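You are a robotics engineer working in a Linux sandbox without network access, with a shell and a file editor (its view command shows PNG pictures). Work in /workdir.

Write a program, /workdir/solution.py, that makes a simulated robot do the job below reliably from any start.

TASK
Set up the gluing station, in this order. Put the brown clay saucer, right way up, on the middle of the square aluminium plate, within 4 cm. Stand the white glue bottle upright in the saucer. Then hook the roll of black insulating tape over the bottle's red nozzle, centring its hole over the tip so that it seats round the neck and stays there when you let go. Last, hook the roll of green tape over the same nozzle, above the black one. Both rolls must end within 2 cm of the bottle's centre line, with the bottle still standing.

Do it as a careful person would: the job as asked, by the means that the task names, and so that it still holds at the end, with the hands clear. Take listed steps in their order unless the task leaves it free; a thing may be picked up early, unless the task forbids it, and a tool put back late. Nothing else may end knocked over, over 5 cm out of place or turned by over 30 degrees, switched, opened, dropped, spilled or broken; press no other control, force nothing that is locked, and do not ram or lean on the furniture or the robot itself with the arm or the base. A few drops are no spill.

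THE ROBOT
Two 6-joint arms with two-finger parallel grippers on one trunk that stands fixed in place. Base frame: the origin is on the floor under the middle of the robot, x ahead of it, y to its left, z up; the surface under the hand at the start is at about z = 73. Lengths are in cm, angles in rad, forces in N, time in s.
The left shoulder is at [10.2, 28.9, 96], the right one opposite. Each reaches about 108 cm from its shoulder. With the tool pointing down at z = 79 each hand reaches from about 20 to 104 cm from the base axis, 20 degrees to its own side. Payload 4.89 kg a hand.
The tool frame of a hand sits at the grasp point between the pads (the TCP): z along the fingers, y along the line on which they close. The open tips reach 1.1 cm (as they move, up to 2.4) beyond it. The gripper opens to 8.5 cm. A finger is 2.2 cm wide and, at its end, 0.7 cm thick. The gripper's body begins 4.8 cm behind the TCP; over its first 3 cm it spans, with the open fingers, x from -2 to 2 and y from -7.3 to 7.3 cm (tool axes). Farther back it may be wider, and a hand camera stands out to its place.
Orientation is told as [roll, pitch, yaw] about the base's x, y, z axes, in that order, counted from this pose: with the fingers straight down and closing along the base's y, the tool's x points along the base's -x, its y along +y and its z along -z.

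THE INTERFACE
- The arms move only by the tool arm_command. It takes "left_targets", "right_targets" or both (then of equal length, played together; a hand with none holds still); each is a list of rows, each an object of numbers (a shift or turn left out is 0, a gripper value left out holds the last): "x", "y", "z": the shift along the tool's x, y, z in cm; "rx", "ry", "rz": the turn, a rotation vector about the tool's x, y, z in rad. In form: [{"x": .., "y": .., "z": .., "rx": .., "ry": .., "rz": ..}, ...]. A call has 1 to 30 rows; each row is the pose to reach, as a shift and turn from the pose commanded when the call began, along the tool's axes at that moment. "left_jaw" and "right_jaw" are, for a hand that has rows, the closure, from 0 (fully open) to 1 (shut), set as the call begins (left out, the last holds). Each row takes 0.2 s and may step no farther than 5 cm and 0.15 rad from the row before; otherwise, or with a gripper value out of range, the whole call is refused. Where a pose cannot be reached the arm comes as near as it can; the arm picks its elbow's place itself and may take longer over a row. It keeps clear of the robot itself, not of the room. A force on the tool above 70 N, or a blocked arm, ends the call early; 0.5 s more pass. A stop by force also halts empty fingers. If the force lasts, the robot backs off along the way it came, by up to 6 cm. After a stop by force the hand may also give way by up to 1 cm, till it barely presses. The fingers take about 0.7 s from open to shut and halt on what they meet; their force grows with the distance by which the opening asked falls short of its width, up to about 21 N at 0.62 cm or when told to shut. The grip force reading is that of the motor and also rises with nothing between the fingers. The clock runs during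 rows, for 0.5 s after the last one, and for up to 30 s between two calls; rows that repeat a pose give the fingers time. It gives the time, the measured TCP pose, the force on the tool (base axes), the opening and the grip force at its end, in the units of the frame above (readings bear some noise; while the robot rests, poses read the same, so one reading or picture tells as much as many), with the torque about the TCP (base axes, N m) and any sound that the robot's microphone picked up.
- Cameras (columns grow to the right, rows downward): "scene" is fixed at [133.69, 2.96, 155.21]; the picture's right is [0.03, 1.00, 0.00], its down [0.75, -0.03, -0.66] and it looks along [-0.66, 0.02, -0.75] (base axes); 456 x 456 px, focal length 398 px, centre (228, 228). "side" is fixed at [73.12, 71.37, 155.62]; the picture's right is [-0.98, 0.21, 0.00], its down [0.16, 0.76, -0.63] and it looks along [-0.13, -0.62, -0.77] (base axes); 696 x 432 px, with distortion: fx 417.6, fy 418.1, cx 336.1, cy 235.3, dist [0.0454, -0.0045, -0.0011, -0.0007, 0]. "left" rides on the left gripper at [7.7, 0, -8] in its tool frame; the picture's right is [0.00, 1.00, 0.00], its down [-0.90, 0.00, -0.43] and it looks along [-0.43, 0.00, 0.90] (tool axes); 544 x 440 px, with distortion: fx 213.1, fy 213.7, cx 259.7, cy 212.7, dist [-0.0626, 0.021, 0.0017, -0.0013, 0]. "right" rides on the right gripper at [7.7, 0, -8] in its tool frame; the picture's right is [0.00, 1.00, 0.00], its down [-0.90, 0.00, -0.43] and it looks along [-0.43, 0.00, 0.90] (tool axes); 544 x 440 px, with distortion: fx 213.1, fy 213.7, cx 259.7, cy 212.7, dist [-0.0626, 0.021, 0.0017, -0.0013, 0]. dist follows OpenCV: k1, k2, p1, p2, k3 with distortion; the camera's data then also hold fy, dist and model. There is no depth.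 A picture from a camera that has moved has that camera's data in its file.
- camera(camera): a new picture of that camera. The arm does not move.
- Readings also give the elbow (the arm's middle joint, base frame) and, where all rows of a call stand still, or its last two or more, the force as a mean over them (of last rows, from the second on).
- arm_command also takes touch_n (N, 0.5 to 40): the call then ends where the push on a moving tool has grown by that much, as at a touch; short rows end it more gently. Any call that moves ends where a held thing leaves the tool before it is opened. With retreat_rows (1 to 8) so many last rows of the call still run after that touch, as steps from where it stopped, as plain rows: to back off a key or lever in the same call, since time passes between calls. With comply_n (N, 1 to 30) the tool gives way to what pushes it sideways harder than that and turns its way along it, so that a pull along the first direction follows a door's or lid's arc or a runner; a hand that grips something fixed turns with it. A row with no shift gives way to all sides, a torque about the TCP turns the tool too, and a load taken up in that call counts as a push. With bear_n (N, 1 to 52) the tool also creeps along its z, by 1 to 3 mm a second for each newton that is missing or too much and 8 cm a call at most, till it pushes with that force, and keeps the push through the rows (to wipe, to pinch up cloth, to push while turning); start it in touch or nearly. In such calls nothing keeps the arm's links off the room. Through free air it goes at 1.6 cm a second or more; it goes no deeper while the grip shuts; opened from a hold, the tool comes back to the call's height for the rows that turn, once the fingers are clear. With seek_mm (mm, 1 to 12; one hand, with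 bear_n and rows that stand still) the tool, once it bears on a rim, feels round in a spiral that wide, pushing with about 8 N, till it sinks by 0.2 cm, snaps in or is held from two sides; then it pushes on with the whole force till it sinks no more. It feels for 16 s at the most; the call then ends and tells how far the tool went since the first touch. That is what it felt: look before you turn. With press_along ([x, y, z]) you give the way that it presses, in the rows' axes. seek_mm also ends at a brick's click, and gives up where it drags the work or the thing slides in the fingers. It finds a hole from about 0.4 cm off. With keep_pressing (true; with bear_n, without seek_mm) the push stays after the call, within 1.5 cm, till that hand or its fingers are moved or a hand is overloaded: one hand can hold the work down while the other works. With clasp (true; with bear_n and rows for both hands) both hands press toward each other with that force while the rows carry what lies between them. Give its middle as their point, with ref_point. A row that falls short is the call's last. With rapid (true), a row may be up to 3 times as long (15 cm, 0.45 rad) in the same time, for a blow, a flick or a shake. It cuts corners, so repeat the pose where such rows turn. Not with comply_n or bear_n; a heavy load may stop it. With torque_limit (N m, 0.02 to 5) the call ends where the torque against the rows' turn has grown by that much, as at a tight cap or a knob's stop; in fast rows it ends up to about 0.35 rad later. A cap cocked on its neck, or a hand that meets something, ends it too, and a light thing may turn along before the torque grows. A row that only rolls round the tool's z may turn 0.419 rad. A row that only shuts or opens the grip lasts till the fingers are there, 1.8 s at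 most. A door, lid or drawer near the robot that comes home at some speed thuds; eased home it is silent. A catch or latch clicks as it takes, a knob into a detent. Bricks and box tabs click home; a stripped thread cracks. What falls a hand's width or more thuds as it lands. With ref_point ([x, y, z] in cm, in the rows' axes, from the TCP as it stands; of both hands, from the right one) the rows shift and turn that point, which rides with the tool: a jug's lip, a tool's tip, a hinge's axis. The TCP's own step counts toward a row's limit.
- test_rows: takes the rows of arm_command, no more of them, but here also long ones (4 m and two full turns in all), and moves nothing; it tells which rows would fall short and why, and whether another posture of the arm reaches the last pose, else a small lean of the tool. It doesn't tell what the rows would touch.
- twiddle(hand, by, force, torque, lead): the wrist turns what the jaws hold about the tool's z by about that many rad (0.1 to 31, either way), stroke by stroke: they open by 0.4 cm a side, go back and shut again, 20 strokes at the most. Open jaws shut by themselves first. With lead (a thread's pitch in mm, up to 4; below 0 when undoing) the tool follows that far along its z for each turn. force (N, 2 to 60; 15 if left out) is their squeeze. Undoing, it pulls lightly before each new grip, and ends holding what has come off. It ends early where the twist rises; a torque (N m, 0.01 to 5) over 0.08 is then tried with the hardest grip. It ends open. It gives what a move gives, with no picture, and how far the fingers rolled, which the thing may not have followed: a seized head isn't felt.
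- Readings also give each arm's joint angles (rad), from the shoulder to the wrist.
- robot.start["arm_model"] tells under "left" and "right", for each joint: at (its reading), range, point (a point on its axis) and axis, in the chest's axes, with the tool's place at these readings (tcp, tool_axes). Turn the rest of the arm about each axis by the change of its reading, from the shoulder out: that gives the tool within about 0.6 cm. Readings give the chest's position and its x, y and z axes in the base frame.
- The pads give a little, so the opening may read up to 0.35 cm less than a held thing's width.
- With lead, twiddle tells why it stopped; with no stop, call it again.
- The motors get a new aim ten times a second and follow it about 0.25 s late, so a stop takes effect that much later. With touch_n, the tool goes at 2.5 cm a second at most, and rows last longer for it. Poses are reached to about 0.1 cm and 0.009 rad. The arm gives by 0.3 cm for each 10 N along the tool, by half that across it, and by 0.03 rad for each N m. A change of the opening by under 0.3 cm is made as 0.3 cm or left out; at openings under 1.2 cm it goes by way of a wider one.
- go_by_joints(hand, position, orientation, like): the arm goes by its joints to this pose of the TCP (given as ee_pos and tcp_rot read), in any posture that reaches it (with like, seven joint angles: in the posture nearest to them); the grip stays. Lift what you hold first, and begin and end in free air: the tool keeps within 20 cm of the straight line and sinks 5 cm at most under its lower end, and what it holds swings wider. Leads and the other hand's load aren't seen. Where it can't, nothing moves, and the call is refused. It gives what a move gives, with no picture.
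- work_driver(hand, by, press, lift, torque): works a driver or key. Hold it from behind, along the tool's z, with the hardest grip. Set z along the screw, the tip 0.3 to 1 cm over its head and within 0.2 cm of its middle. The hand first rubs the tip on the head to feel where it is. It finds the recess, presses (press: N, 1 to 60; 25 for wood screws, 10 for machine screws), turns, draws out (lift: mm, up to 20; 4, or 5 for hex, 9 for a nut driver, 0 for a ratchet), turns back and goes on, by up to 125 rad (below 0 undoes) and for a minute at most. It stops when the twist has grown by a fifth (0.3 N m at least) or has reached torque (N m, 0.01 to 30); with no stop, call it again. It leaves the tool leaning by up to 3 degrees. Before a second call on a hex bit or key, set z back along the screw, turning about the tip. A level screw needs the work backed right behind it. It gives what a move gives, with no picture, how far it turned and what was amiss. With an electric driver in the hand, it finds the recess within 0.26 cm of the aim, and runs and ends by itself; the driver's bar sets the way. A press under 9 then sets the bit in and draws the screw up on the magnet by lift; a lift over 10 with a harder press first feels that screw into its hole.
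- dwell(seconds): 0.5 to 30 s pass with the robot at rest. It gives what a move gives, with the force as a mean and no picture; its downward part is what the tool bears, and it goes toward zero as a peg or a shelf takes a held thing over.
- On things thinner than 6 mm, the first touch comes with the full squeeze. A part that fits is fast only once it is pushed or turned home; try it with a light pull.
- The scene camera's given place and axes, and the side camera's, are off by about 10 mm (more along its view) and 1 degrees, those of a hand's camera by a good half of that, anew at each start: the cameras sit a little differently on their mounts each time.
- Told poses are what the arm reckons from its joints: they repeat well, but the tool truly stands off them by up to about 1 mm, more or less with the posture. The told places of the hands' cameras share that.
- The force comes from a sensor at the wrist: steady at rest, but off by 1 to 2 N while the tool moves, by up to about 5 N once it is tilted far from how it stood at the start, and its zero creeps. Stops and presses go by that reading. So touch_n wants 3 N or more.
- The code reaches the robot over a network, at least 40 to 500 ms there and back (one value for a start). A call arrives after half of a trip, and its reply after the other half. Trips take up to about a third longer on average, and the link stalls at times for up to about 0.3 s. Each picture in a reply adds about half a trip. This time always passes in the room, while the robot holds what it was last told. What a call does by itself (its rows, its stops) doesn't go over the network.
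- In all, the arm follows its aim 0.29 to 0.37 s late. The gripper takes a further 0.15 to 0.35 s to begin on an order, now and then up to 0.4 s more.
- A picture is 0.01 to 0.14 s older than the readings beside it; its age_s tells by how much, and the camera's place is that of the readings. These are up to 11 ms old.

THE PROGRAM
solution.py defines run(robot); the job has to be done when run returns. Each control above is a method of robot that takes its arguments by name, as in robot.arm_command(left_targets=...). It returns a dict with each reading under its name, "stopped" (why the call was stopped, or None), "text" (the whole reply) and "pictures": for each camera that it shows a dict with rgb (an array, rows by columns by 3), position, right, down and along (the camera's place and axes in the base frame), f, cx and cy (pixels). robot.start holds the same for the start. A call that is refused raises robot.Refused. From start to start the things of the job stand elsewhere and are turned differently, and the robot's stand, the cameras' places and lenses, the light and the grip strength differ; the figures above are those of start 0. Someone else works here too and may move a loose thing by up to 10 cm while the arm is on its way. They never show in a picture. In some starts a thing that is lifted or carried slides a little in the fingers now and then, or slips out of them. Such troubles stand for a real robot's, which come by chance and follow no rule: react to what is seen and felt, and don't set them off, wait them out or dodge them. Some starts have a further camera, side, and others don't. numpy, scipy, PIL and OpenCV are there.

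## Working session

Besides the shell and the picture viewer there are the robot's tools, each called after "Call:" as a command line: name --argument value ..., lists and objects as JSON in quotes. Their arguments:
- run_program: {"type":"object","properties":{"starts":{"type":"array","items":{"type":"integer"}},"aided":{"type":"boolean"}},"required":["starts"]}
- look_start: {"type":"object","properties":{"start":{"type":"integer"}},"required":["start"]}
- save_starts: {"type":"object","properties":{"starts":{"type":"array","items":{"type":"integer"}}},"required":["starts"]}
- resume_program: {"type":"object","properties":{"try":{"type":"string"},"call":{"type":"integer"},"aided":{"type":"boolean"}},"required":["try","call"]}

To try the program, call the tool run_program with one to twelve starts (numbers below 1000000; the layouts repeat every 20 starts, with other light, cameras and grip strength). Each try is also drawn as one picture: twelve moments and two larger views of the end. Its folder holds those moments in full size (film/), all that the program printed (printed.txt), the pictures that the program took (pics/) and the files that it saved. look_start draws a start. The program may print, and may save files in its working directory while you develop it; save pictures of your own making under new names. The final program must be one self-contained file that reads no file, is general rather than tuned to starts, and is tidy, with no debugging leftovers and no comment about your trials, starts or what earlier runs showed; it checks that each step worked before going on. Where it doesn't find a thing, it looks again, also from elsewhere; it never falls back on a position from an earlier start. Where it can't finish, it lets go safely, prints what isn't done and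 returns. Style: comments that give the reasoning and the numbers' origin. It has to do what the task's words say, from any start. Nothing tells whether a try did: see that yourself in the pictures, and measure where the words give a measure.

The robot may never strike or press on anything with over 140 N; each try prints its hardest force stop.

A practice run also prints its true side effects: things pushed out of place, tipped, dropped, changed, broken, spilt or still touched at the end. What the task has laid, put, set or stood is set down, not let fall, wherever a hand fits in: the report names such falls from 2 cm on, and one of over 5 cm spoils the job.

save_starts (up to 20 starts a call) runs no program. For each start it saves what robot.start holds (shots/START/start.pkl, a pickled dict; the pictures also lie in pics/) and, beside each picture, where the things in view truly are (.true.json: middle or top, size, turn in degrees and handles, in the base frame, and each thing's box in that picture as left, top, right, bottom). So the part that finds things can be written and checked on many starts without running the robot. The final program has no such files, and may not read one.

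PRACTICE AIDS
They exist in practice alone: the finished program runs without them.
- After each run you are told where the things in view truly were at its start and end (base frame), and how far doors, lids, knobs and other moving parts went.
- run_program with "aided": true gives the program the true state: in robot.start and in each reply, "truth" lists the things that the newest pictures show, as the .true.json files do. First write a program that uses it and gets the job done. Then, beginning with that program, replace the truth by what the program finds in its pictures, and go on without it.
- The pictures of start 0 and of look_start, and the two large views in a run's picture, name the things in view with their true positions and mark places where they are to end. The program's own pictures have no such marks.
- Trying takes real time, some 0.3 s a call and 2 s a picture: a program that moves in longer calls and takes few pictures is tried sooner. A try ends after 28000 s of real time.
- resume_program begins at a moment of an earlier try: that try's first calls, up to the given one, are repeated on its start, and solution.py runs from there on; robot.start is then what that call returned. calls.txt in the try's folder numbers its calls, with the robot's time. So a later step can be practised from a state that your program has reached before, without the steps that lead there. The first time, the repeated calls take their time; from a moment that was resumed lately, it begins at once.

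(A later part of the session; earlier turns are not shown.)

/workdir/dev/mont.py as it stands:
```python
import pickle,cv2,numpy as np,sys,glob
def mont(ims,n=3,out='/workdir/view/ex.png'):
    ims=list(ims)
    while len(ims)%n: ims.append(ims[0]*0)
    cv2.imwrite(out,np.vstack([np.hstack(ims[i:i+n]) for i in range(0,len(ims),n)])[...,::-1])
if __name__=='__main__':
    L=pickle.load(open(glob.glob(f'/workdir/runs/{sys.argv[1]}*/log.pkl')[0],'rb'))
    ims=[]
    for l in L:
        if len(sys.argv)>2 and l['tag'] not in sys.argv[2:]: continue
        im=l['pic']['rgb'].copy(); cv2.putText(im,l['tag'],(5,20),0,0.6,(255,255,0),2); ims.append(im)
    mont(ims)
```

View /workdir/view/ex.png

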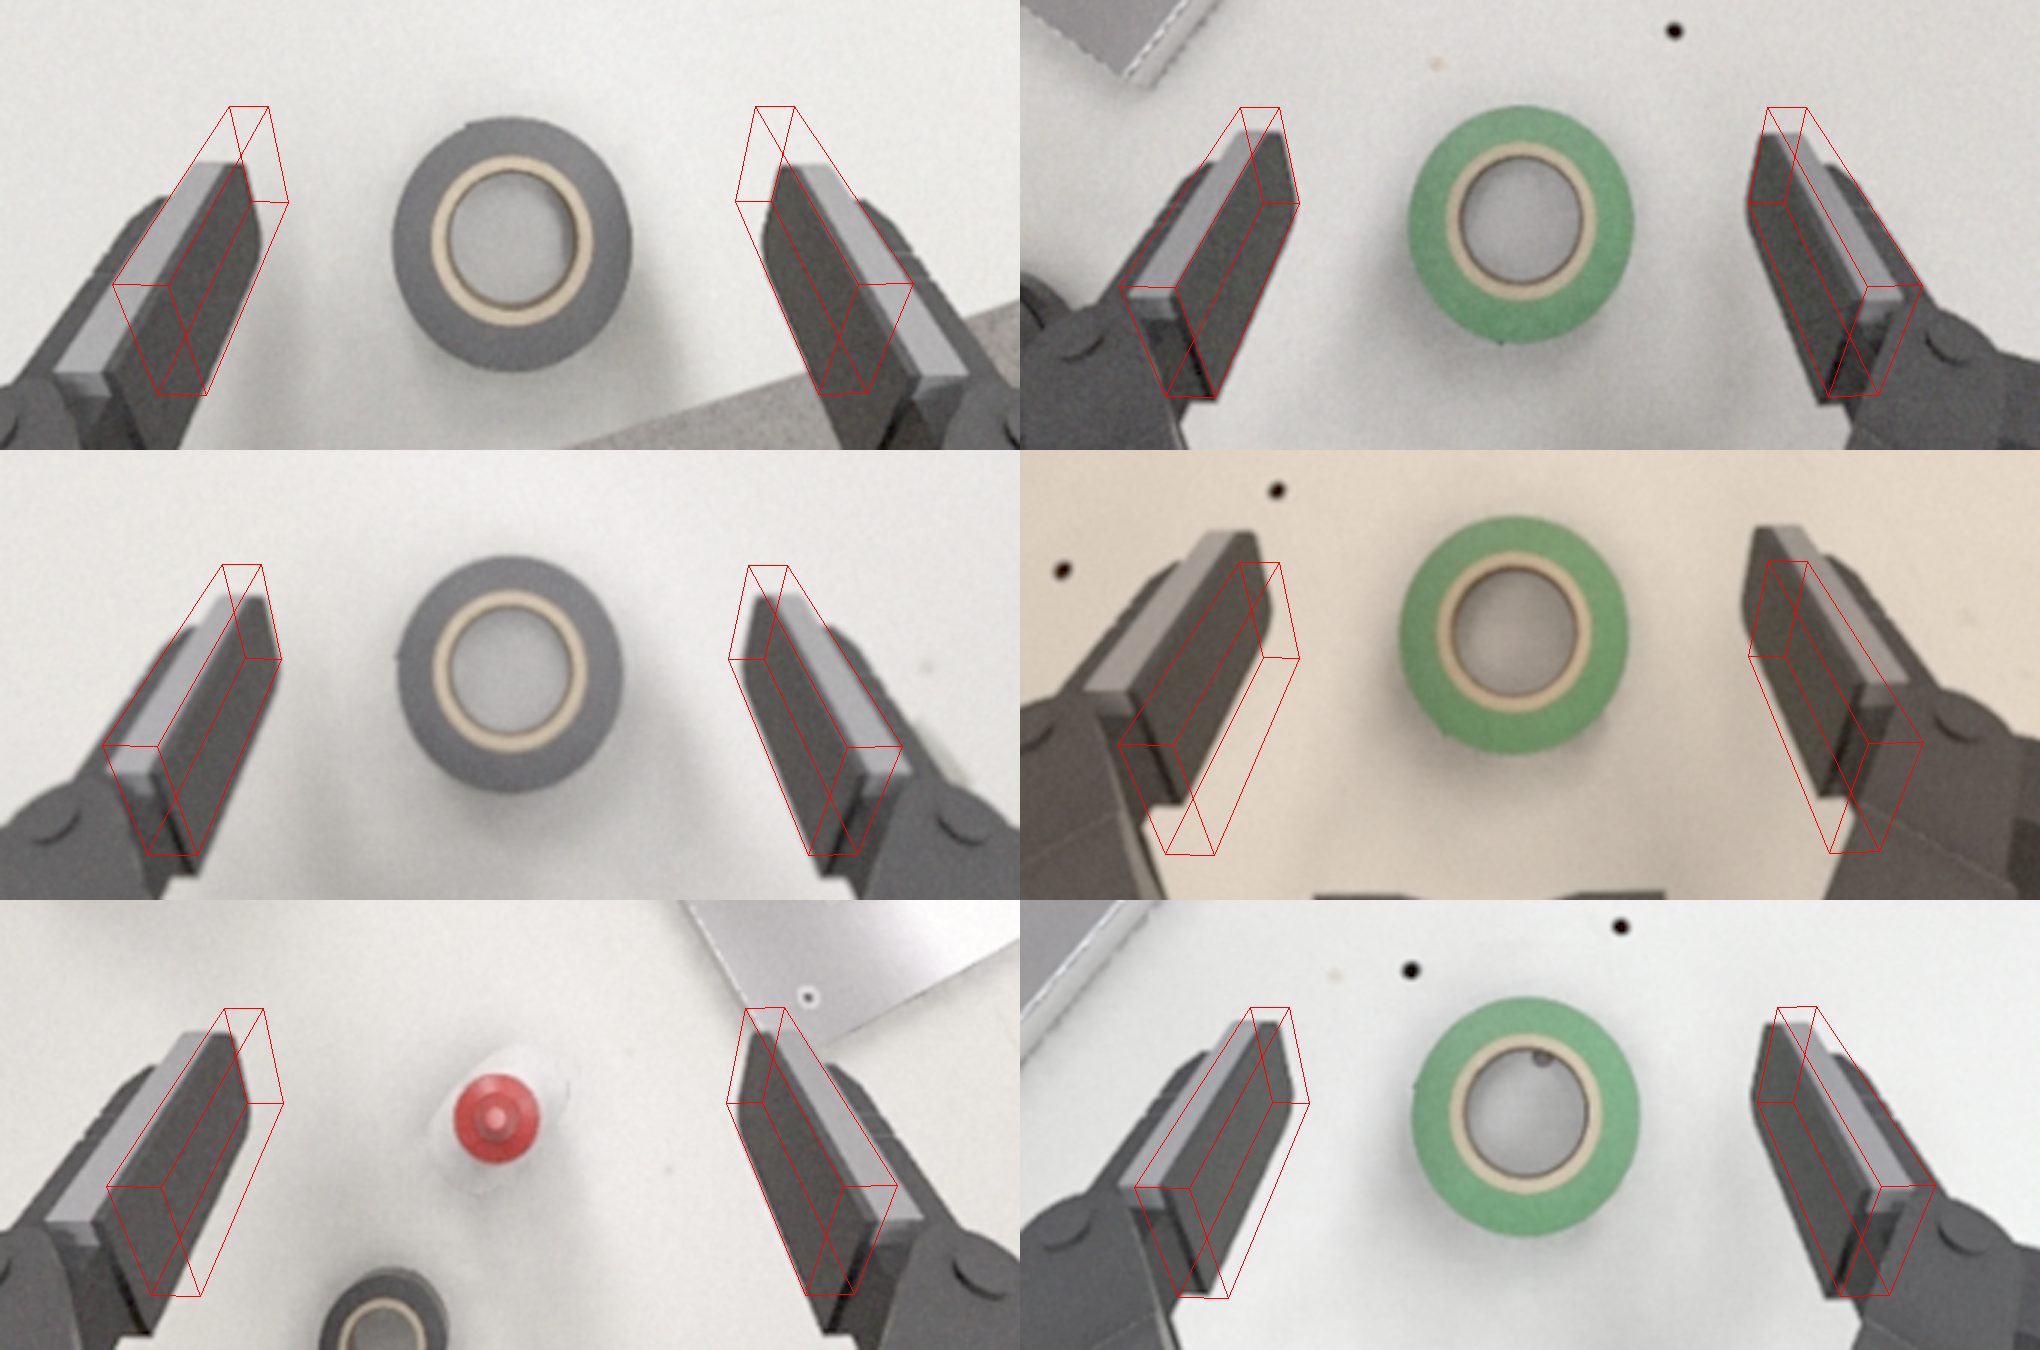

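```bash
cd /workdir; cat > dev/p1_head.py <<'E'
"""Sets up the gluing station: saucer on the plate, bottle in the saucer, two rolls on its nozzle.

Lengths are in cm, in the base frame unless said otherwise.

The plate lies beyond the reach of a hand that points straight down, so the hands work at a
slant, with the camera on the upper side. At that slant the camera is plumb above the grasp
point: it sees a roll as a circle and, later, the nozzle through the held roll's hole. Hole
and nozzle are thus measured in one picture, and the camera's own errors cancel.
"""
import itertools
import math

import cv2
import numpy as np
from scipy import ndimage
from scipy.optimize import least_squares
from scipy.spatial.transform import Rotation

# The things' own sizes. Heights count from what a thing stands on.
BENCH_Z = 73.0
PLATE_SIDES, PLATE_H = (24.0, 26.0), 1.3
PLATE_Z = BENCH_Z + PLATE_H
SAUCER_R, SAUCER_H, SAUCER_FLOOR = 7.0, 2.5, 0.5
SAUCER_WALL, WALL_LEAN = 0.7, math.radians(35)      # its thickness, its lean from upright
BOTTLE_H, BOTTLE_R = 17.5, 3.4                      # with the nozzle; half the body's width
CAP_R, CAP_TOP, CAP_MID = 1.5, 14.5, 13.7           # the cap's round side
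NECK_SEAT = 12.05                                   # where the shoulder fills a roll's hole
ROLL_R, ROLL_H = 3.1, 1.9
HOLE_R, CORE_R = 1.7, 2.05                          # inner and outer edge of the card core

# The hand, from the robot's description (tool axes).
FULL_OPEN = 8.5
PAD_HALF_WIDTH = 1.1
CAMERA_AT = np.array([7.7, 0.0, -8.0])
CAMERA_AXES = np.array([[0, -0.9026, -0.4305], [1, 0, 0], [0, -0.4305, 0.9026]])
POINTING_DOWN = np.diag([-1.0, 1.0, -1.0])
SLANT = math.atan2(7.7, 8.0)                        # puts the camera plumb above the TCP

UP = np.array([0.0, 0.0, 1.0])


def turn_by(vector):
    return cv2.Rodrigues(np.asarray(vector, float))[0]


def turn_between(a, b):
    """The rotation vector, in a's axes, that takes orientation a to b."""
    return Rotation.from_matrix(a.T @ b).as_rotvec()


def heading(azimuth):
    return np.array([math.cos(azimuth), math.sin(azimuth), 0.0])


def at_height(point, z):
    return np.array([point[0], point[1], z], float)


def apart(a, b):
    """Distance in plan."""
    return math.hypot(a[0] - b[0], a[1] - b[1])

E
cat > dev/p2_view.py <<'E'

# ---------------------------------------------------------------- pictures

class View:
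    """A picture, with its camera's place and with colours relative to the white bench."""

    def __init__(self, picture, mount=None):
        self.place = np.array(picture["position"], float)
        self.axes = np.column_stack([picture[k] for k in ("right", "down", "along")])
        self.focal = np.array([picture["f"], picture.get("fy", picture["f"])])
        self.middle = np.array([picture["cx"], picture["cy"]])
        self.dist = np.array(picture.get("dist", np.zeros(5)), float)
        if mount is not None:
            self.tool_axes = self.axes @ CAMERA_AXES.T
            self.tcp = self.place - self.tool_axes @ CAMERA_AT
            self.set_mount(mount)
        self.on_hand = mount is not None
        rgb = picture["rgb"].astype(np.float32)
        # The bench fills much of every picture, so the pixels just short of the brightest
        # (those are glare and paper) give its colour under this light.
        light = rgb.sum(2)
        low, high = np.percentile(light, (72, 90))
        self.rgb = rgb / np.median(rgb[(light >= low) & (light <= high)], axis=0).astype(np.float32)

    def set_mount(self, mount):
        """Corrects a hand camera's place by its shift and turn on the hand (tool axes)."""
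        self.place = self.tcp + self.tool_axes @ (CAMERA_AT + mount[:3])
        self.axes = self.tool_axes @ turn_by(mount[3:]) @ CAMERA_AXES

    def pixels(self, points):
        """Where points show, as array indices (column, row); far outside if not in view."""
        local = (points - self.place) @ self.axes
        depth = np.maximum(local[..., 2], 1e-3)
        x, y = local[..., 0] / depth, local[..., 1] / depth
        k1, k2, p1, p2, k3 = self.dist
        r2 = np.minimum(x * x + y * y, 4.0)
        gain = 1 + r2 * (k1 + r2 * (k2 + r2 * k3))
        bent = np.stack([x * gain + 2 * p1 * x * y + p2 * (r2 + 2 * x * x),
                         y * gain + p1 * (r2 + 2 * y * y) + 2 * p2 * x * y], -1)
        return np.clip(bent * self.focal + self.middle - 0.5, -9999, 9999)

    def colours(self, points):
        """Colours at a 2-D array of points; NaN out of view."""
        return self.colours_at(self.pixels(points))

    def colours_at(self, pixels):
        pixels = pixels.astype(np.float32)
        return cv2.remap(self.rgb, pixels[..., 0], pixels[..., 1], cv2.INTER_LINEAR,
                         borderMode=cv2.BORDER_CONSTANT, borderValue=(np.nan,) * 3)


def ramp(value, zero, one):
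    return np.clip((value - zero) / (one - zero), 0, 1)


# How well colours fit each material, from 0 to 1. Ratios are used, as shade scales all three.

def clay(rgb):
    """Terracotta: green is half of red, and blue clearly less again."""
    r, g, b = np.moveaxis(rgb, -1, 0)
    return ramp((r - g) / (r + 0.05), 0.18, 0.38) * ramp((g - b) / (r - b + 0.05), 0.06, 0.15)


def red(rgb):
    """The cap: strongly red, with green and blue alike."""
    r, g, b = np.moveaxis(rgb, -1, 0)
    return ramp((r - g - 2.5 * np.maximum(g - b, 0)) / (r + 0.08), 0.12, 0.5)


def green(rgb):
    r, g, b = np.moveaxis(rgb, -1, 0)
    return ramp((g - np.maximum(r, b)) / (g + 0.08), 0.06, 0.2)


def black(rgb):
    """Black tape shines grey from straight above, up to half as bright as the bench."""
    spread = (rgb.max(-1) - rgb.min(-1)) / (rgb.max(-1) + 0.2)
    return ramp(rgb.mean(-1), 0.72, 0.52) * ramp(spread, 0.25, 0.15)


def card(rgb):
    """The tan core of a roll."""
    r, g, b = np.moveaxis(rgb, -1, 0)
    return ramp((r - b) / (r + 0.15), 0.03, 0.18) * ramp((r - g) / (r + 0.05), 0.35, 0.22)


def steepest(profiles, offsets):
    """For each row, the offset of its steepest rise (to a fraction of a step) and that slope."""
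    slope = np.nan_to_num(ndimage.gaussian_filter1d(profiles, 1.5, axis=1, order=1))
    rows = np.arange(len(slope))
    peak = slope[:, 1:-1].argmax(1) + 1
    before, top, after = (slope[rows, peak + k] for k in (-1, 0, 1))
    shift = np.clip(0.5 * (after - before) / np.maximum(2 * top - before - after, 1e-9), -1, 1)
    return offsets[peak] + shift * (offsets[1] - offsets[0]), top


SPOKES = np.array([heading(a) for a in np.linspace(0, 2 * math.pi, 90, endpoint=False)])


def fit_circle(view, guess, radius, inside, reach):
    """Measures a level circle of known radius near guess; inside(colours) drops at its edge.

    The edge is sought along spokes. The circle's apparent size gives its distance, so the
    result is its middle in all three axes, with the share of its spokes that agree.
    """
    middle, share = np.array(guess, float), 0.0
    for span in (reach, reach / 2, reach / 3):
        pixel = np.linalg.norm(middle - view.place) / view.focal[0]
        offsets = np.arange(-max(span, 3 * pixel), max(span, 3 * pixel), pixel / 2)
        points = middle + SPOKES[:, None] * (radius + offsets)[None, :, None]
        found, slope = steepest(-inside(view.colours(points)), offsets)
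        clear = slope > 0.012
        if clear.sum() < 20:
            return middle, 0.0
        # To first order, a shifted and widened circle is linear in the spokes' directions.
        terms = np.column_stack([SPOKES[:, :2], np.ones(len(SPOKES))])
        triples = (np.arange(len(SPOKES))[:, None] + np.array([[0, 30, 60], [0, 15, 30]])[:, None]) % 90
        trials = np.linalg.solve(terms[triples], found[triples][..., None]).reshape(-1, 3)
        agree = (np.abs(trials @ terms.T - found) < pixel + 0.01 * radius) & clear
        agree = agree[agree.sum(1).argmax()]
        dx, dy, wider = np.linalg.lstsq(terms[agree], found[agree], rcond=None)[0]
        if abs(wider) > 0.4 * radius:
            return middle, 0.0
        middle = view.place + (middle + [dx, dy, 0] - view.place) * radius / (radius + wider)
        share = agree.mean()
    return middle, share
E
cat > dev/t_circ.py <<'E'
import sys,glob,pickle
exec(open('/workdir/dev/p1_head.py').read()+open('/workdir/dev/p2_view.py').read())
np.set_printoptions(precision=2,suppress=True,linewidth=200)
Z=np.zeros(6)
obs={}
for d in sorted(glob.glob('/workdir/runs/00[2345]*')):
    for l in pickle.load(open(d+'/log.pkl','rb')):
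        v=View(l['pic'],Z); side=l.get('side','left')
        if l['tag'] in ('sau_pre',): continue
        for t in l['truth']:
            if t.get('tilt',9)>1 or 'centre' not in t: continue
            c=np.array(t['centre'],float)
            if t['name']=='insulating tape': c[2]=t['foot_top_z'][1]; r=CORE_R; f=lambda c:c[...,0]; reach=.8; k='core'
            elif t['name']=='glue bottle': c[2]=t['foot_top_z'][0]+CAP_TOP; r=CAP_R; f=red; reach=1; k='cap'
            elif t['name']=='clay saucer': c[2]=t['foot_top_z'][1]; r=SAUCER_R; f=clay; reach=1.5; k='sau'
            else: continue
            u=c-v.place; dist=np.linalg.norm(u)
            if -u[2]/dist<(0.97 if k=='cap' else 0.6) or dist>50: continue
            m,sh=fit_circle(v,c,r,f,reach)
            if sh>0.7 and np.linalg.norm(m-c)<3.5: obs.setdefault((d.split('start')[1],side),[]).append((k,v.tool_axes.T@(m-v.tcp),v.tool_axes.T@(c-v.tcp),sh,d,l['tag']))
keys=[k for k in obs if len(obs[k])>=3]
def res(x,out=False):
    o=[];sc=dict(zip(('core','cap','sau'),1+x[:3]))
    for i,k in enumerate(keys):
        m=x[3+6*i:9+6*i]
        for kind,a,b,sh,*_ in obs[k]:
            u=(a-CAMERA_AT)*sc[kind]; e=CAMERA_AT+m[:3]+turn_by(m[3:])@u-b
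            n=u/np.linalg.norm(u); along=e@n; D=np.linalg.norm(u)
            o+=list((e-along*n)/(0.06+0.002*D))+[along/(0.06+D*D/(2000 if kind!='sau' else 5000))]
        o+=list(m[:3]/0.5)+list(m[3:]/0.008)
    return np.array(o)
r=least_squares(res,np.zeros(3+6*len(keys)),loss='soft_l1')
print('radius scale',r.x[:3]*100,'median res',np.median(np.abs(r.fun)))
M={}
for i,k in enumerate(keys):
    m=r.x[3+6*i:9+6*i]; M[k]=m; print(k,len(obs[k]),m[:3],np.degrees(m[3:]))
pickle.dump(M,open('/workdir/dev/mounts.pkl','wb'))
E
python3 dev/t_circ.py
```

```text
radius scale [ 1.47 -0.13 -2.2 ] median res 0.3031020810549391
('13', 'left') 42 [ 0.13 -0.    1.  ] [ 0.27  0.21 -0.28]
('13', 'right') 7 [ 0.39  0.14 -0.24] [0.34 0.3  0.18]
('10', 'left') 23 [ 1.01  0.34 -1.63] [-0.17 -0.19  0.39]
('10', 'right') 6 [ 0.08  0.37 -0.26] [0.65 0.8  0.22]
('14', 'left') 24 [ 0.21  0.28 -0.87] [ 0.53 -0.08 -0.21]
('14', 'right') 15 [-0.74  0.25 -0.14] [-0.43 -0.54  0.02]
('18', 'left') 18 [-0.24  0.22  0.34] [ 0.07  0.18 -0.06]
('18', 'right') 9 [ 0.38 -0.32  0.02] [-0.2   0.4   0.24]
('2', 'left') 23 [ 1.01  0.06 -1.7 ] [ 0.37 -0.25 -0.34]
('2', 'right') 17 [-0.14 -0.55  0.46] [ 0.11 -0.1  -0.14]
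('3', 'left') 24 [-0.33  0.11  0.56] [-0.29  0.52 -0.11]
('3', 'right') 17 [ 0.58 -0.25 -0.4 ] [-0.3  -0.07  0.16]
('5', 'left') 20 [0.35 0.   0.05] [0.26 0.15 0.26]
('5', 'right') 4 [-0.04  0.43 -0.08] [-0.55 -0.3  -0.25]
('6', 'left') 26 [ 0.36 -0.14  0.16] [-0.23 -0.03 -0.08]
('6', 'right') 17 [-0.52  0.09  0.75] [-0.81  0.02 -0.01]
('8', 'left') 31 [-0.66  0.17  0.45] [0.37 0.43 0.13]
('8', 'right') 7 [ 0.16 -0.21 -0.53] [0.14 0.6  0.23]
```

```bash
cd /workdir; cat > dev/t_pad0.py <<'E'
import sys,glob,pickle
exec(open('/workdir/dev/p1_head.py').read()+open('/workdir/dev/p2_view.py').read())
M=pickle.load(open('/workdir/dev/mounts.pkl','rb'))
S=80
Zs=np.arange(-4,2.5,1/S); Xs=np.arange(2.5,-2,-1/S)
acc={-1:[],1:[]}; acc2={-1:[],1:[]}; ws=[]
for d in sorted(glob.glob('/workdir/runs/00[34]*')):
    for l in pickle.load(open(d+'/log.pkl','rb')):
        k=(d.split('start')[1],l.get('side','left'))
        if l['tag'] not in('blk_pre','grn_pre') or k not in M: continue
        v=View(l['pic'],M[k]); ws.append(l['w'])
        for s in (-1,1):
            P=np.stack(np.broadcast_arrays(Xs[:,None],s*4.25,Zs[None,:]),-1)
            acc[s].append(np.nan_to_num(v.colours(P@v.tool_axes.T+v.tcp)))
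            P=np.stack(np.broadcast_arrays(1.1,s*(4.25+Xs[:,None]),Zs[None,:]),-1)
            acc2[s].append(np.nan_to_num(v.colours(P@v.tool_axes.T+v.tcp)))
print(len(ws),min(ws),max(ws))
def draw(a):
    im=(np.clip(np.mean(a,0),0,1)**0.6*255).astype(np.uint8).copy()
    for z in np.arange(-4,2.6,.5): cv2.line(im,(int((z+4)*S),0),(int((z+4)*S),999),(255,0,0) if z==0 else (0,150,255),1); cv2.putText(im,str(z),(int((z+4)*S)+2,12),0,.4,(0,120,0))
    for x in np.arange(-2,2.6,.5): cv2.line(im,(0,int((2.5-x)*S)),(999,int((2.5-x)*S)),(255,0,0) if x==0 else (0,150,255),1); cv2.putText(im,str(x),(2,int((2.5-x)*S)-2),0,.4,(0,200,0))
    return im
cv2.imwrite('/workdir/view/ex.png',np.vstack([np.hstack([draw(a[s]) for s in (-1,1)]) for a in (acc,acc2)])[...,::-1])
E
python3 dev/t_pad0.py
```

```text
18 8.5 8.53
```

View /workdir/view/ex.png

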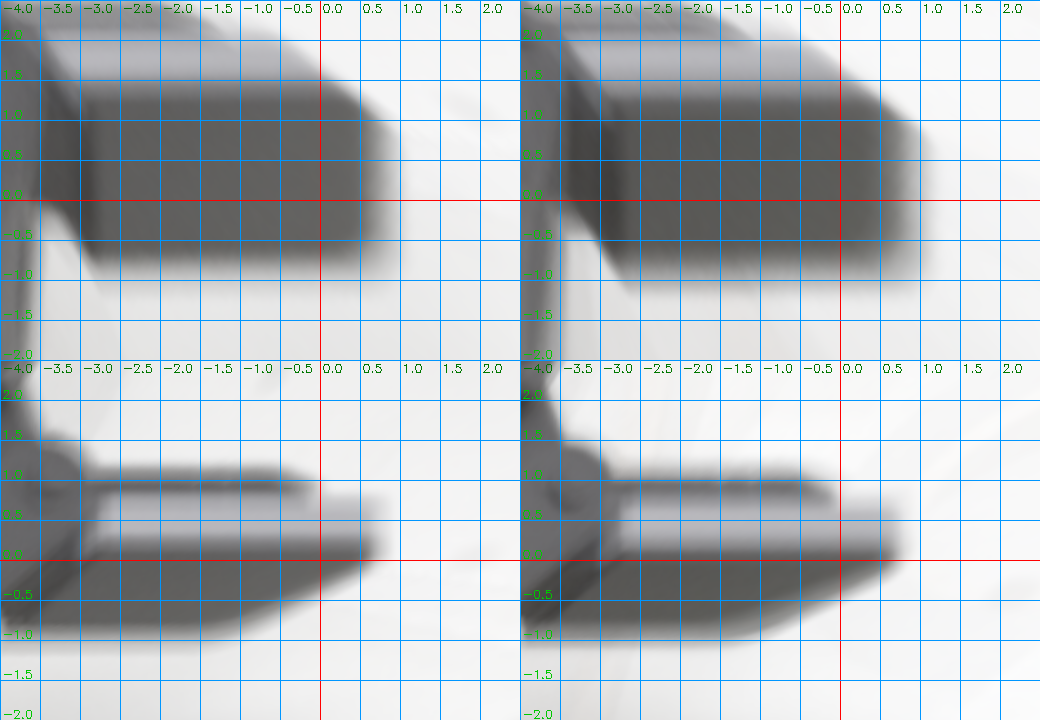

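```bash
cd /workdir; sed -i 's/^SAUCER_R, SAUCER_H, SAUCER_FLOOR = 7.0,/SAUCER_R, SAUCER_H, SAUCER_FLOOR = 6.85,/; s/^HOLE_R, CORE_R = 1.7, 2.05 /HOLE_R, CORE_R = 1.7, 2.08 /' dev/p1_head.py; cat > dev/p3_cal.py <<'E'


def pad_outline():
    """Points on the edges of both open pads (tool axes), and for each a step to its bright side.

    The pad's dark inner face borders on the bench below and at the end, and on the finger's
    grey side above. Its rounded corners are left out.
    """
    edges = [((-1.1, 4.36, -2.4), (-1.1, 4.36, 0.1), (-1, 0, 0), 8),      # lower edge
             ((1.1, 4.38, -2.4), (1.1, 4.38, 0.1), (0, 1, 0), 8),         # upper edge
             ((-0.4, 4.36, 1.0), (0.4, 4.36, 1.0), (0, 0, 1), 4),         # end
             ((1.1, 4.45, 0.65), (1.1, 4.85, 0.65), (0, 0, 1), 6),        # across the tip
             ((-1.1, 4.52, -2.7), (-1.1, 4.76, -2.7), (0, 0, -1), 4)]     # across the heel
    points, steps, along = [], [], []
    for side, (first, last, out, count) in itertools.product((1, -1), edges):
        mirror = np.array([1, side, 1])
        points += list(np.linspace(first, last, count) * mirror)
        steps += [np.array(out) * mirror] * count
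        along += [np.subtract(last, first) * mirror] * count
    return np.array(points), np.array(steps), np.array(along)


def measure_mount(picture):
    """How a hand's camera sits on its mount, from the open pads that it shows; or None.

    The told place can be off by more than the play of the grasps, and the pads are a
    yardstick that is always in view.
    """
    view = View(picture, np.zeros(6))
    points, steps, along = (v @ view.tool_axes.T for v in pad_outline())
    points += view.tcp
    seen = view.pixels(points)
    normals = (view.pixels(points + 0.01 * along) - seen)[:, ::-1] * [1, -1]
    normals *= np.sign((normals * (view.pixels(points + 0.01 * steps) - seen)).sum(1))[:, None]
    normals /= np.linalg.norm(normals, axis=1, keepdims=True)

    def brightness(pixels):
        return np.sqrt(view.colours_at(pixels).mean(-1))

    # First over all shifts up to four times the told scatter, which is widest along the view.
    grid = np.mgrid[-1.4:1.41:0.14, -1.4:1.41:0.14, -3.0:3.01:0.2].reshape(3, -1).T @ CAMERA_AXES.T
    pixels = view.pixels(points - (grid @ view.tool_axes.T)[:, None])
    contrast = np.nan_to_num(brightness(pixels + 2.5 * normals) - brightness(pixels - 2.5 * normals))
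    mount = np.r_[grid[np.clip(contrast, -0.2, 0.2).sum(1).argmax()], 0, 0, 0]
    scatter = np.array([0.7, 0.4, 0.9, 0.006, 0.006, 0.006])
    for span in (5, 3):
        view.set_mount(mount)
        offsets = np.arange(-span, span + 0.1, 0.5)
        seen = view.pixels(points)
        found, slope = steepest(brightness(seen[:, None] + normals[:, None] * offsets[:, None]), offsets)
        edge, clear = seen + normals * found[:, None], slope > 0.01

        def misfit(trial):
            view.set_mount(trial)
            return np.r_[((view.pixels(points) - edge) * normals).sum(1) * clear / 0.7, trial / scatter]

        fit = least_squares(misfit, mount, loss="soft_l1", x_scale=scatter)
        mount = fit.x
    return mount if np.mean(clear & (np.abs(fit.fun[:-6]) < 1.5)) > 0.75 else None
E
cat > dev/t_pad.py <<'E'
import sys,glob,pickle,time
exec(''.join(open('/workdir/dev/'+f).read() for f in('p1_head.py','p2_view.py','p3_cal.py')))
np.set_printoptions(precision=2,suppress=True,linewidth=200)
M=pickle.load(open('/workdir/dev/mounts.pkl','rb'))
E={}; t0=time.time();n=0
for d in sorted(glob.glob('/workdir/runs/00[34]*')):
    for l in pickle.load(open(d+'/log.pkl','rb')):
        k=(d.split('start')[1],l.get('side','left'))
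        if l['w']<8.4 or k not in M or l['tag'] not in('bot_pre','blk_pre','grn_pre','end','blk_placed','grn_placed'): continue
        m=measure_mount(l['pic']); n+=1
        if m is None: print(k,l['tag'],'FAILED'); continue
        f=lambda m,P:CAMERA_AT+m[:3]+turn_by(m[3:])@(P-CAMERA_AT)
        down=np.array([-math.sin(SLANT),0,math.cos(SLANT)])
        E.setdefault(k,[]).append(np.r_[f(m,down*2)-f(M[k],down*2),f(m,down*25)-f(M[k],down*25)])
for k,e in E.items(): print(k,len(e),np.mean(e,0),np.std(e,0)[:3])
A=np.array([np.mean(e,0) for e in E.values()]); print(A.mean(0),A.std(0),(time.time()-t0)/n)
E
python3 dev/t_pad.py
```

```text
('13', 'left') bot_pre FAILED
('13', 'left') blk_pre FAILED
('13', 'left') blk_placed FAILED
('13', 'right') grn_pre FAILED
('10', 'right') grn_pre FAILED
('14', 'left') bot_pre FAILED
('14', 'left') blk_pre FAILED
('14', 'left') blk_placed FAILED
('18', 'left') bot_pre FAILED
('18', 'left') blk_pre FAILED
('18', 'right') grn_pre FAILED
('18', 'right') grn_placed FAILED
('18', 'right') end FAILED
('2', 'right') grn_pre FAILED
('2', 'right') grn_placed FAILED
('2', 'right') end FAILED
('3', 'left') bot_pre FAILED
('3', 'left') blk_pre FAILED
('3', 'left') blk_placed FAILED
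('3', 'right') grn_pre FAILED
('3', 'right') grn_placed FAILED
('3', 'right') end FAILED
('5', 'right') grn_pre FAILED
('6', 'left') bot_pre FAILED
('6', 'left') blk_pre FAILED
('6', 'left') blk_placed FAILED
('6', 'right') grn_pre FAILED
('6', 'right') grn_placed FAILED
('6', 'right') end FAILED
('8', 'right') grn_pre FAILED
('10', 'left') 3 [-0.16 -0.04  0.34 -0.11  0.12  0.39] [0.01 0.   0.02]
('14', 'right') 3 [0.01 0.08 0.01 0.12 0.03 0.13] [0. 0. 0.]
('2', 'left') 3 [-0.21  0.02  0.36 -0.14  0.03  0.43] [0.01 0.   0.01]
('5', 'left') 3 [-0.09  0.06  0.07 -0.13  0.13  0.03] [0. 0. 0.]
('8', 'left') 3 [-0.07  0.12  0.05 -0.18  0.29 -0.05] [0.01 0.   0.  ]
[-0.11  0.05  0.17 -0.09  0.12  0.19] [0.08 0.05 0.15 0.11 0.09 0.19] 0.10419526100158691
```

```bash
cd /workdir; cat > dev/t_pad1.py <<'E'
import sys,glob,pickle,time
src=''.join(open('/workdir/dev/'+f).read() for f in('p1_head.py','p2_view.py','p3_cal.py'))
src=src.replace("    return mount if np.mean(clear","    return mount,edge,normals,clear,fit.fun[:-6] #").replace("for span in (5, 3)","for span in (5, 4)")
exec(src)
np.set_printoptions(precision=2,suppress=True,linewidth=200)
M=pickle.load(open('/workdir/dev/mounts.pkl','rb'))
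D=[]
for d in sorted(glob.glob('/workdir/runs/00[34]*')):
    for l in pickle.load(open(d+'/log.pkl','rb')):
        k=(d.split('start')[1],l.get('side','left'))
        if l['w']<8.4 or k not in M or l['tag'] not in('blk_pre','grn_pre'): continue
        m,edge,nr,clear,r=measure_mount(l['pic']); D.append((k,View(l['pic'],m),m,edge,nr,clear,r))
print(np.median([d[-1] for d in D],0)*.7)
P0,_,_=pad_outline(); grp=np.tile(np.repeat(np.arange(5),[8,8,4,6,4]),2); sg=np.sign(P0[:,1])
def model(g):
    P=P0.copy()
    P[:,1]+=sg*(g[0]*(grp==0)+g[1]*(grp==1)+g[0]*(grp==2)+g[5]*(grp<2)*(P0[:,2]+1.15)/1.25); P[:,2]+=g[2]*(grp==2)+g[3]*(grp==3)+g[4]*(grp==4)
    return P
f=lambda m,P:CAMERA_AT+m[:3]+turn_by(m[3:])@(P-CAMERA_AT)
down=np.array([-math.sin(SLANT),0,math.cos(SLANT)])
def res(x):
    P=model(x[:6]); o=[]
    for i,(k,v,m0,edge,nr,clear,_) in enumerate(D):
        m=x[6+6*i:12+6*i]; v.set_mount(m)
        o+=[((v.pixels(P@v.tool_axes.T+v.tcp)-edge)*nr).sum(1)*clear/0.7,(f(m,down*4)-f(M[k],down*4))/0.1,(m[3:]-M[k][3:])/0.004]
    return np.concatenate(o)
r=least_squares(res,np.r_[np.zeros(6),np.concatenate([d[2] for d in D])],loss='soft_l1',x_scale='jac',max_nfev=15)
print(np.round(r.x[:6]*10,2)); R=r.fun.reshape(len(D),-1); print(np.median(R,0)[:60]*.7); print(R[:,60:63].std(0)*.1,R[:,:60].std())
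E
python3 dev/t_pad1.py
```

```text
[-1.39 -1.33 -1.24 -1.18 -1.18 -1.14 -1.08 -1.06 -0.8  -0.75 -0.74 -0.65 -0.62 -0.55 -0.47 -0.42 -1.25 -1.19 -1.17 -1.15  0.31 -0.12 -0.28 -0.29 -0.34 -0.22 -0.22 -0.19 -0.51 -2.84 -1.35 -1.34 -1.22
 -1.25 -1.21 -1.14 -1.16 -1.13 -0.86 -0.73 -0.68 -0.68 -0.69 -0.6  -0.55 -0.51 -1.29 -1.31 -1.29 -1.28  0.25 -0.19 -0.31 -0.32 -0.3  -0.18 -0.23 -0.28 -0.52 -1.18]
[-0.07  1.12  0.62  1.05 -0.2   0.01]
[-0.04 -0.05 -0.05  0.02  0.04  0.01  0.05  0.05 -0.06 -0.02 -0.03 -0.01  0.03  0.    0.06  0.06 -0.04 -0.08 -0.01  0.03  0.49  0.04 -0.08 -0.12 -0.12 -0.02  0.28  0.3  -0.04 -2.27 -0.03 -0.06 -0.02
 -0.03  0.    0.05 -0.04  0.06 -0.    0.   -0.01 -0.04 -0.04 -0.03 -0.01  0.   -0.03 -0.04  0.03  0.01  0.41 -0.03 -0.16 -0.16 -0.14 -0.01  0.24  0.23 -0.04 -0.59]
[0.06 0.07 0.1 ] 0.7001058615566
```

```bash
cd /workdir; python3 - <<'E'
s=open('dev/p3_cal.py').read()
i=s.index("    edges = ["); j=s.index("    points, steps, along = [], [], []")
s=s[:i]+'''    edges = [((-1.1, 4.35, -2.4), (-1.1, 4.35, 0.1), (-1, 0, 0), 8),      # lower edge
             ((1.1, 4.49, -2.4), (1.1, 4.49, 0.1), (0, 1, 0), 8),         # upper edge
             ((-0.4, 4.35, 1.06), (0.4, 4.35, 1.06), (0, 0, 1), 4),       # end
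             ((1.1, 4.5, 0.75), (1.1, 4.85, 0.75), (0, 0, 1), 6),         # across the tip
             ((-1.1, 4.48, -2.71), (-1.1, 4.66, -2.71), (0, 0, -1), 4)]   # across the heel
'''+s[j:]
open('dev/p3_cal.py','w').write(s)
E
python3 dev/t_pad.py
```

```text
('6', 'right') end FAILED
('13', 'left') 3 [-0.1  -0.05 -0.06 -0.15 -0.05 -0.11] [0.02 0.   0.03]
('13', 'right') 1 [-0.03  0.09 -0.07 -0.1   0.24 -0.15] [0. 0. 0.]
('10', 'left') 3 [-0.05 -0.04  0.28  0.01  0.07  0.34] [0.01 0.   0.02]
('10', 'right') 1 [-0.11 -0.09 -0.03 -0.3   0.05 -0.21] [0. 0. 0.]
('14', 'left') 3 [-0.04  0.02 -0.07  0.01  0.05 -0.02] [0.01 0.   0.02]
('14', 'right') 3 [ 0.11  0.08 -0.05  0.28  0.06  0.12] [0. 0. 0.]
('18', 'left') 2 [-0.02  0.07 -0.07 -0.03  0.16 -0.08] [0.01 0.   0.  ]
('18', 'right') 3 [-0.02  0.11  0.03 -0.13  0.1  -0.08] [0. 0. 0.]
('2', 'left') 3 [-0.11  0.02  0.31 -0.05 -0.03  0.37] [0.   0.   0.01]
('2', 'right') 3 [ 0.09 -0.01 -0.    0.13 -0.02  0.04] [0.02 0.   0.01]
('3', 'left') 3 [ 0.03  0.09 -0.09 -0.09 -0.   -0.2 ] [0.01 0.   0.02]
('3', 'right') 3 [ 0.07  0.13 -0.02  0.07  0.14 -0.03] [0.01 0.   0.02]
('5', 'left') 3 [ 0.02  0.06  0.01  0.01  0.1  -0.  ] [0. 0. 0.]
('5', 'right') 1 [ 0.02 -0.07  0.04  0.08 -0.1   0.09] [0. 0. 0.]
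('6', 'left') 3 [ 0.11 -0.07 -0.04  0.1  -0.12 -0.05] [0. 0. 0.]
('6', 'right') 2 [ 0.06 -0.1   0.01  0.05 -0.2   0.  ] [0.   0.01 0.01]
('8', 'left') 3 [ 0.03  0.12  0.01  0.01  0.25 -0.01] [0. 0. 0.]
('8', 'right') 1 [-0.02 -0.    0.04 -0.11  0.06 -0.05] [0. 0. 0.]
[ 0.    0.02  0.01 -0.01  0.04 -0.  ] [0.07 0.07 0.11 0.12 0.12 0.15] 0.10520572662353515
```

```bash
cd /workdir; cat > dev/p4_find.py <<'E'


# ---------------------------------------------------------------- finding things

# A plan of all the bench that the arms can reach, fine enough for a roll's 0.4 cm core.
CELL = 0.25
PLAN = np.mgrid[40:125:CELL, -72:72:CELL].transpose(1, 2, 0)


def plan_view(view, z, every=1):
    """The picture as seen from above, true for what lies at height z."""
    plan = PLAN[::every, ::every]
    return view.colours(np.dstack([plan, np.full(plan.shape[:2], z)]))


def ring_mean(image, inner, outer):
    """At each cell of the plan, the mean over a ring round it."""
    size = int(outer / CELL)
    radii = np.hypot(*np.mgrid[-size:size + 1, -size:size + 1]) * CELL
    kernel = ((radii >= inner) & (radii <= outer)).astype(np.float32)
    return cv2.filter2D(np.nan_to_num(image).astype(np.float32), -1, kernel / kernel.sum())


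def saucer_score(view):
    colour = clay(plan_view(view, BENCH_Z + SAUCER_H))
    return ring_mean(colour, 0, SAUCER_R - 0.3) * (1 - ring_mean(colour, SAUCER_R + 0.5, SAUCER_R + 3)) ** 2


def cap_score(view):
    """A red disc with the nozzle above it. The red label passes too, but only in single views."""
    colour = red(plan_view(view, BENCH_Z + CAP_MID))
    nozzle = ring_mean(red(plan_view(view, BENCH_Z + BOTTLE_H - 1.5)), 0, 0.5)
    return ring_mean(colour, 0, CAP_R) * (0.5 + 0.5 * nozzle) * (1 - ring_mean(colour, 2.5, 4)) ** 2


def roll_score(view, tape):
    """A ring of tape round a card core, and no more of that colour further out."""
    top = plan_view(view, BENCH_Z + ROLL_H + 0.3)        # a little up, to fit the plate too
    colour = tape(top)
    return (ring_mean(colour, CORE_R + 0.3, ROLL_R - 0.2) * ring_mean(card(top), HOLE_R - 0.2, CORE_R)
            * (1 - ring_mean(colour, ROLL_R + 0.8, ROLL_R + 2.5)) ** 2)


def plate_score(view):
    """Four straight edges of the plate's size round an area that is mostly greyer than the bench.

    Glare can turn any part of it as white as the bench, so the edges count most.
    """
    light = np.log(plan_view(view, PLATE_Z, 2).mean(-1) + 0.1)
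    cell, side = 2 * CELL, sum(PLATE_SIDES) / 2
    slopes = np.dstack([np.nan_to_num(ndimage.gaussian_filter(light, 0.7, order=o)) for o in ((1, 0), (0, 1))])
    grey = np.nan_to_num(ramp(light, 0.0, -0.15) * ramp(light, -1.2, -0.8)).astype(np.float32)
    size = int(side * 0.75 / cell)
    offsets = np.mgrid[-size:size + 1, -size:size + 1].transpose(1, 2, 0) * cell

    def mean_over(image, region):
        return cv2.filter2D(image.astype(np.float32), -1, region.astype(np.float32) / region.sum())

    best = np.zeros(light.shape)
    for yaw in np.radians(np.arange(0, 90, 5)):
        score = np.ones(light.shape)
        for a, b in ((yaw, yaw + math.pi / 2), (yaw + math.pi / 2, yaw)):
            across, along = heading(a)[:2], heading(b)[:2]
            # Widened by 1 cm, as one square has to fit both side lengths.
            edge = ndimage.maximum_filter(ramp(np.abs(slopes @ across) - np.abs(slopes @ along), 0.008, 0.04), 4)
            for sign in (1, -1):
                score *= 0.1 + mean_over(edge, (np.abs(offsets @ across - sign * side / 2) < 0.6)
                                         & (np.abs(offsets @ along) < side / 2))
        inside = np.maximum(np.abs(offsets @ across), np.abs(offsets @ along)) < side / 2 - 1
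        best = np.maximum(best, score * (0.3 + mean_over(grey, inside)))
    return np.kron(best, np.ones((2, 2)))


def locate(views, score_of, least):
    """Where the views agree that a thing is (x, y); None if none scores at least that much."""
    maps = [score_of(view) for view in views]
    # A fixed camera is off by about 1 cm and 1 degree at a metre; a hand's by half, and nearer.
    slack = [1.5 if view.on_hand else 3.0 for view in views]
    votes = sum(ndimage.maximum_filter(m, 2 * int(s / CELL) + 1) for m, s in zip(maps, slack)) + 0.01 * sum(maps)
    vote = PLAN[np.unravel_index(votes.argmax(), votes.shape)]
    places, weights = [], []
    for scores, s in zip(maps, slack):
        near = scores * (np.abs(PLAN - vote).max(-1) <= s + 1)
        if near.max() >= least:
            places.append(PLAN[near >= 0.95 * near.max()].mean(0))
            weights.append((near.max() / s) ** 2)
    return np.average(places, axis=0, weights=weights) if places else None
E
cat > dev/t_find.py <<'E'
import sys,glob,pickle,time,json
exec(''.join(open('/workdir/dev/'+f).read() for f in('p1_head.py','p2_view.py','p3_cal.py','p4_find.py')))
np.set_printoptions(precision=2,suppress=True,linewidth=200)
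S={'sau':saucer_score,'cap':cap_score,'blk':lambda v:roll_score(v,black),'grn':lambda v:roll_score(v,green),'pla':plate_score}
def truth(s):
    T=[t for f in glob.glob(f'/workdir/shots/{s}/pics/*.true.json') for t in json.load(open(f))['things']]
    g=lambda n:[np.array(t.get('centre',t.get('top'))[:2]) for t in T if t['name']==n]
    r=sorted(g('insulating tape'),key=lambda p:-p[1])
    return dict(sau=g('clay saucer')[0],cap=g('glue bottle')[0],blk=r[0],grn=r[-1],pla=g('aluminium base plate')[0])
if __name__=='__main__':
  st={k:[] for k in S}; tm={k:0 for k in S}
  for s in map(int,sys.argv[1:]):
    P=pickle.load(open(f'/workdir/shots/{s}/start.pkl','rb'))['pictures']; T=truth(s)
    V={c:View(p,np.zeros(6) if c in('left','right') else None) for c,p in P.items()}
    line=f'{s:3d} '
    for k,f in S.items():
        t0=time.time(); M={c:f(v) for c,v in V.items()}; tm[k]+=time.time()-t0
        near=np.linalg.norm(PLAN-T[k],axis=-1)
        st[k]+=[(m[near<4].max(),m[near>9].max(),c,s) for c,m in M.items()]
        for sub in (list(V),[c for c in V if c!='side']):
            vs=[V[c] for c in sub]; mm={id(V[c]):M[c] for c in sub}
            p=locate(vs,lambda v:mm[id(v)],0.15)
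            line+=f" {k} {'--' if p is None else '%.1f'%apart(p,T[k])}" if len(sub)==len(V) else f"/{'--' if p is None else '%.1f'%apart(p,T[k])}"
    print(line)
  for k in S:
    for c in ('scene','side','left','right'):
        a=np.array([x[:2] for x in st[k] if x[2]==c]); print(k,c,'true',np.percentile(a[:,0],(0,20,50)),'false',np.percentile(a[:,1],(50,80,100)))
  print(tm)
E
python3 dev/t_find.py $(seq 0 19)
```

```text
  0  sau 0.6/0.6 cap 0.3/0.4 blk 0.9/1.1 grn 0.4/0.5 pla 51.4/51.5
  1  sau 1.1/1.4 cap 0.6/1.0 blk 1.0/1.3 grn 1.7/3.2 pla 55.4/54.2
  2  sau 1.0/1.2 cap 0.6/0.8 blk 0.5/0.5 grn 0.2/0.4 pla 37.8/1.6
  3  sau 0.2/0.3 cap 0.5/0.6 blk 0.4/0.6 grn 0.9/0.8 pla 51.9/52.8
  4  sau 0.5/0.6 cap 0.7/0.9 blk 1.0/1.2 grn 0.4/0.4 pla 51.0/78.6
  5  sau 0.7/0.6 cap 1.3/1.3 blk 1.5/1.6 grn 0.8/0.8 pla 55.5/55.5
  6  sau 0.1/0.1 cap 0.2/0.5 blk 0.6/0.5 grn 0.5/0.5 pla 26.5/26.3
  7  sau 0.2/0.2 cap 0.5/0.4 blk 0.5/0.8 grn 0.9/0.9 pla 64.8/90.4
  8  sau 0.4/0.3 cap 0.4/0.2 blk 0.2/0.3 grn 0.6/0.6 pla 40.2/26.3
  9  sau 0.2/0.0 cap 0.4/0.4 blk 0.3/0.1 grn 0.2/0.7 pla 82.4/82.4
 10  sau 0.2/0.2 cap 0.1/0.2 blk 0.6/0.4 grn 0.5/0.8 pla 55.4/50.0
 11  sau 0.6/0.5 cap 0.5/0.3 blk 0.9/0.9 grn 1.4/1.4 pla 49.7/50.0
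 12  sau 0.1/0.1 cap 0.2/0.2 blk 0.4/0.5 grn 1.2/1.2 pla 51.2/51.1
 13  sau 0.7/0.5 cap 1.4/1.3 blk 0.5/0.5 grn 0.6/0.4 pla 26.2/26.4
 14  sau 0.9/1.1 cap 0.9/1.0 blk 0.6/0.7 grn 1.3/1.6 pla 49.8/54.0
 15  sau 0.3/0.3 cap 0.0/0.1 blk 0.5/0.7 grn 0.8/0.8 pla 62.7/54.1
 16  sau 0.7/0.9 cap 0.7/1.2 blk 0.6/0.7 grn 0.3/0.6 pla 49.8/49.8
 17  sau 0.2/0.3 cap 0.3/0.4 blk 0.7/0.8 grn 0.7/0.5 pla 50.3/50.3
 18  sau 0.4/0.5 cap 0.6/0.4 blk 0.5/0.7 grn 0.9/1.2 pla 51.5/51.5
 19  sau 0.3/0.4 cap 0.6/0.5 blk 0.8/0.9 grn 0.8/1.5 pla 57.4/71.9
sau scene true [0.86 0.95 0.96] false [0.21 0.24 0.26]
sau side true [0.93 0.95 0.97] false [0.19 0.23 0.4 ]
sau left true [0.74 0.94 0.96] false [0.15 0.17 0.19]
sau right true [0.88 0.94 0.95] false [0.15 0.16 0.21]
cap scene true [0.78 0.8  0.85] false [0.05 0.22 0.36]
cap side true [0.49 0.79 0.87] false [0.06 0.17 0.44]
cap left true [0.41 0.7  0.76] false [0.15 0.19 0.27]
cap right true [0.   0.26 0.74] false [0.19 0.27 0.41]
blk scene true [0.2  0.5  0.65] false [0.14 0.19 0.29]
blk side true [0.27 0.47 0.59] false [0.16 0.19 0.23]
blk left true [0.41 0.54 0.58] false [0.13 0.23 0.31]
blk right true [0.   0.41 0.53] false [0.17 0.2  0.25]
grn scene true [0.38 0.47 0.64] false [0.   0.   0.03]
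grn side true [0.29 0.42 0.46] false [0. 0. 0.]
grn left true [0.   0.   0.01] false [0. 0. 0.]
grn right true [0.   0.32 0.5 ] false [0.   0.   0.01]
pla scene true [0.05 0.17 0.29] false [0.9  1.06 1.54]
pla side true [0.05 0.14 0.23] false [0.61 0.76 1.25]
pla left true [0.08 0.11 0.14] false [0.5  1.04 1.8 ]
pla right true [0.07 0.14 0.19] false [0.49 0.79 1.04]
{'sau': 2.1690497398376465, 'cap': 2.6643905639648438, 'blk': 5.448249578475952, 'grn': 2.5833899974823, 'pla': 18.761162042617798}
```

```bash
cd /workdir; cat > dev/t_pl0.py <<'E'
import sys; sys.path.insert(0,'/workdir/dev')
from t_find import *
from mont import mont
ims=[]
for s in (0,3,4,10,14,15):
    P=pickle.load(open(f'/workdir/shots/{s}/start.pkl','rb'))['pictures']; T=truth(s)
    for c,p in P.items():
        v=View(p); g=np.mgrid[-22:22:.2,-22:22:.2].transpose(1,2,0)+T['pla']
        im=np.nan_to_num(v.colours(np.dstack([g,np.full(g.shape[:2],PLATE_Z)])))
        ims.append((np.clip(im*200,0,255)).astype(np.uint8))
mont(ims,8)
E
python3 dev/t_pl0.py
```

```text
(no output)
```

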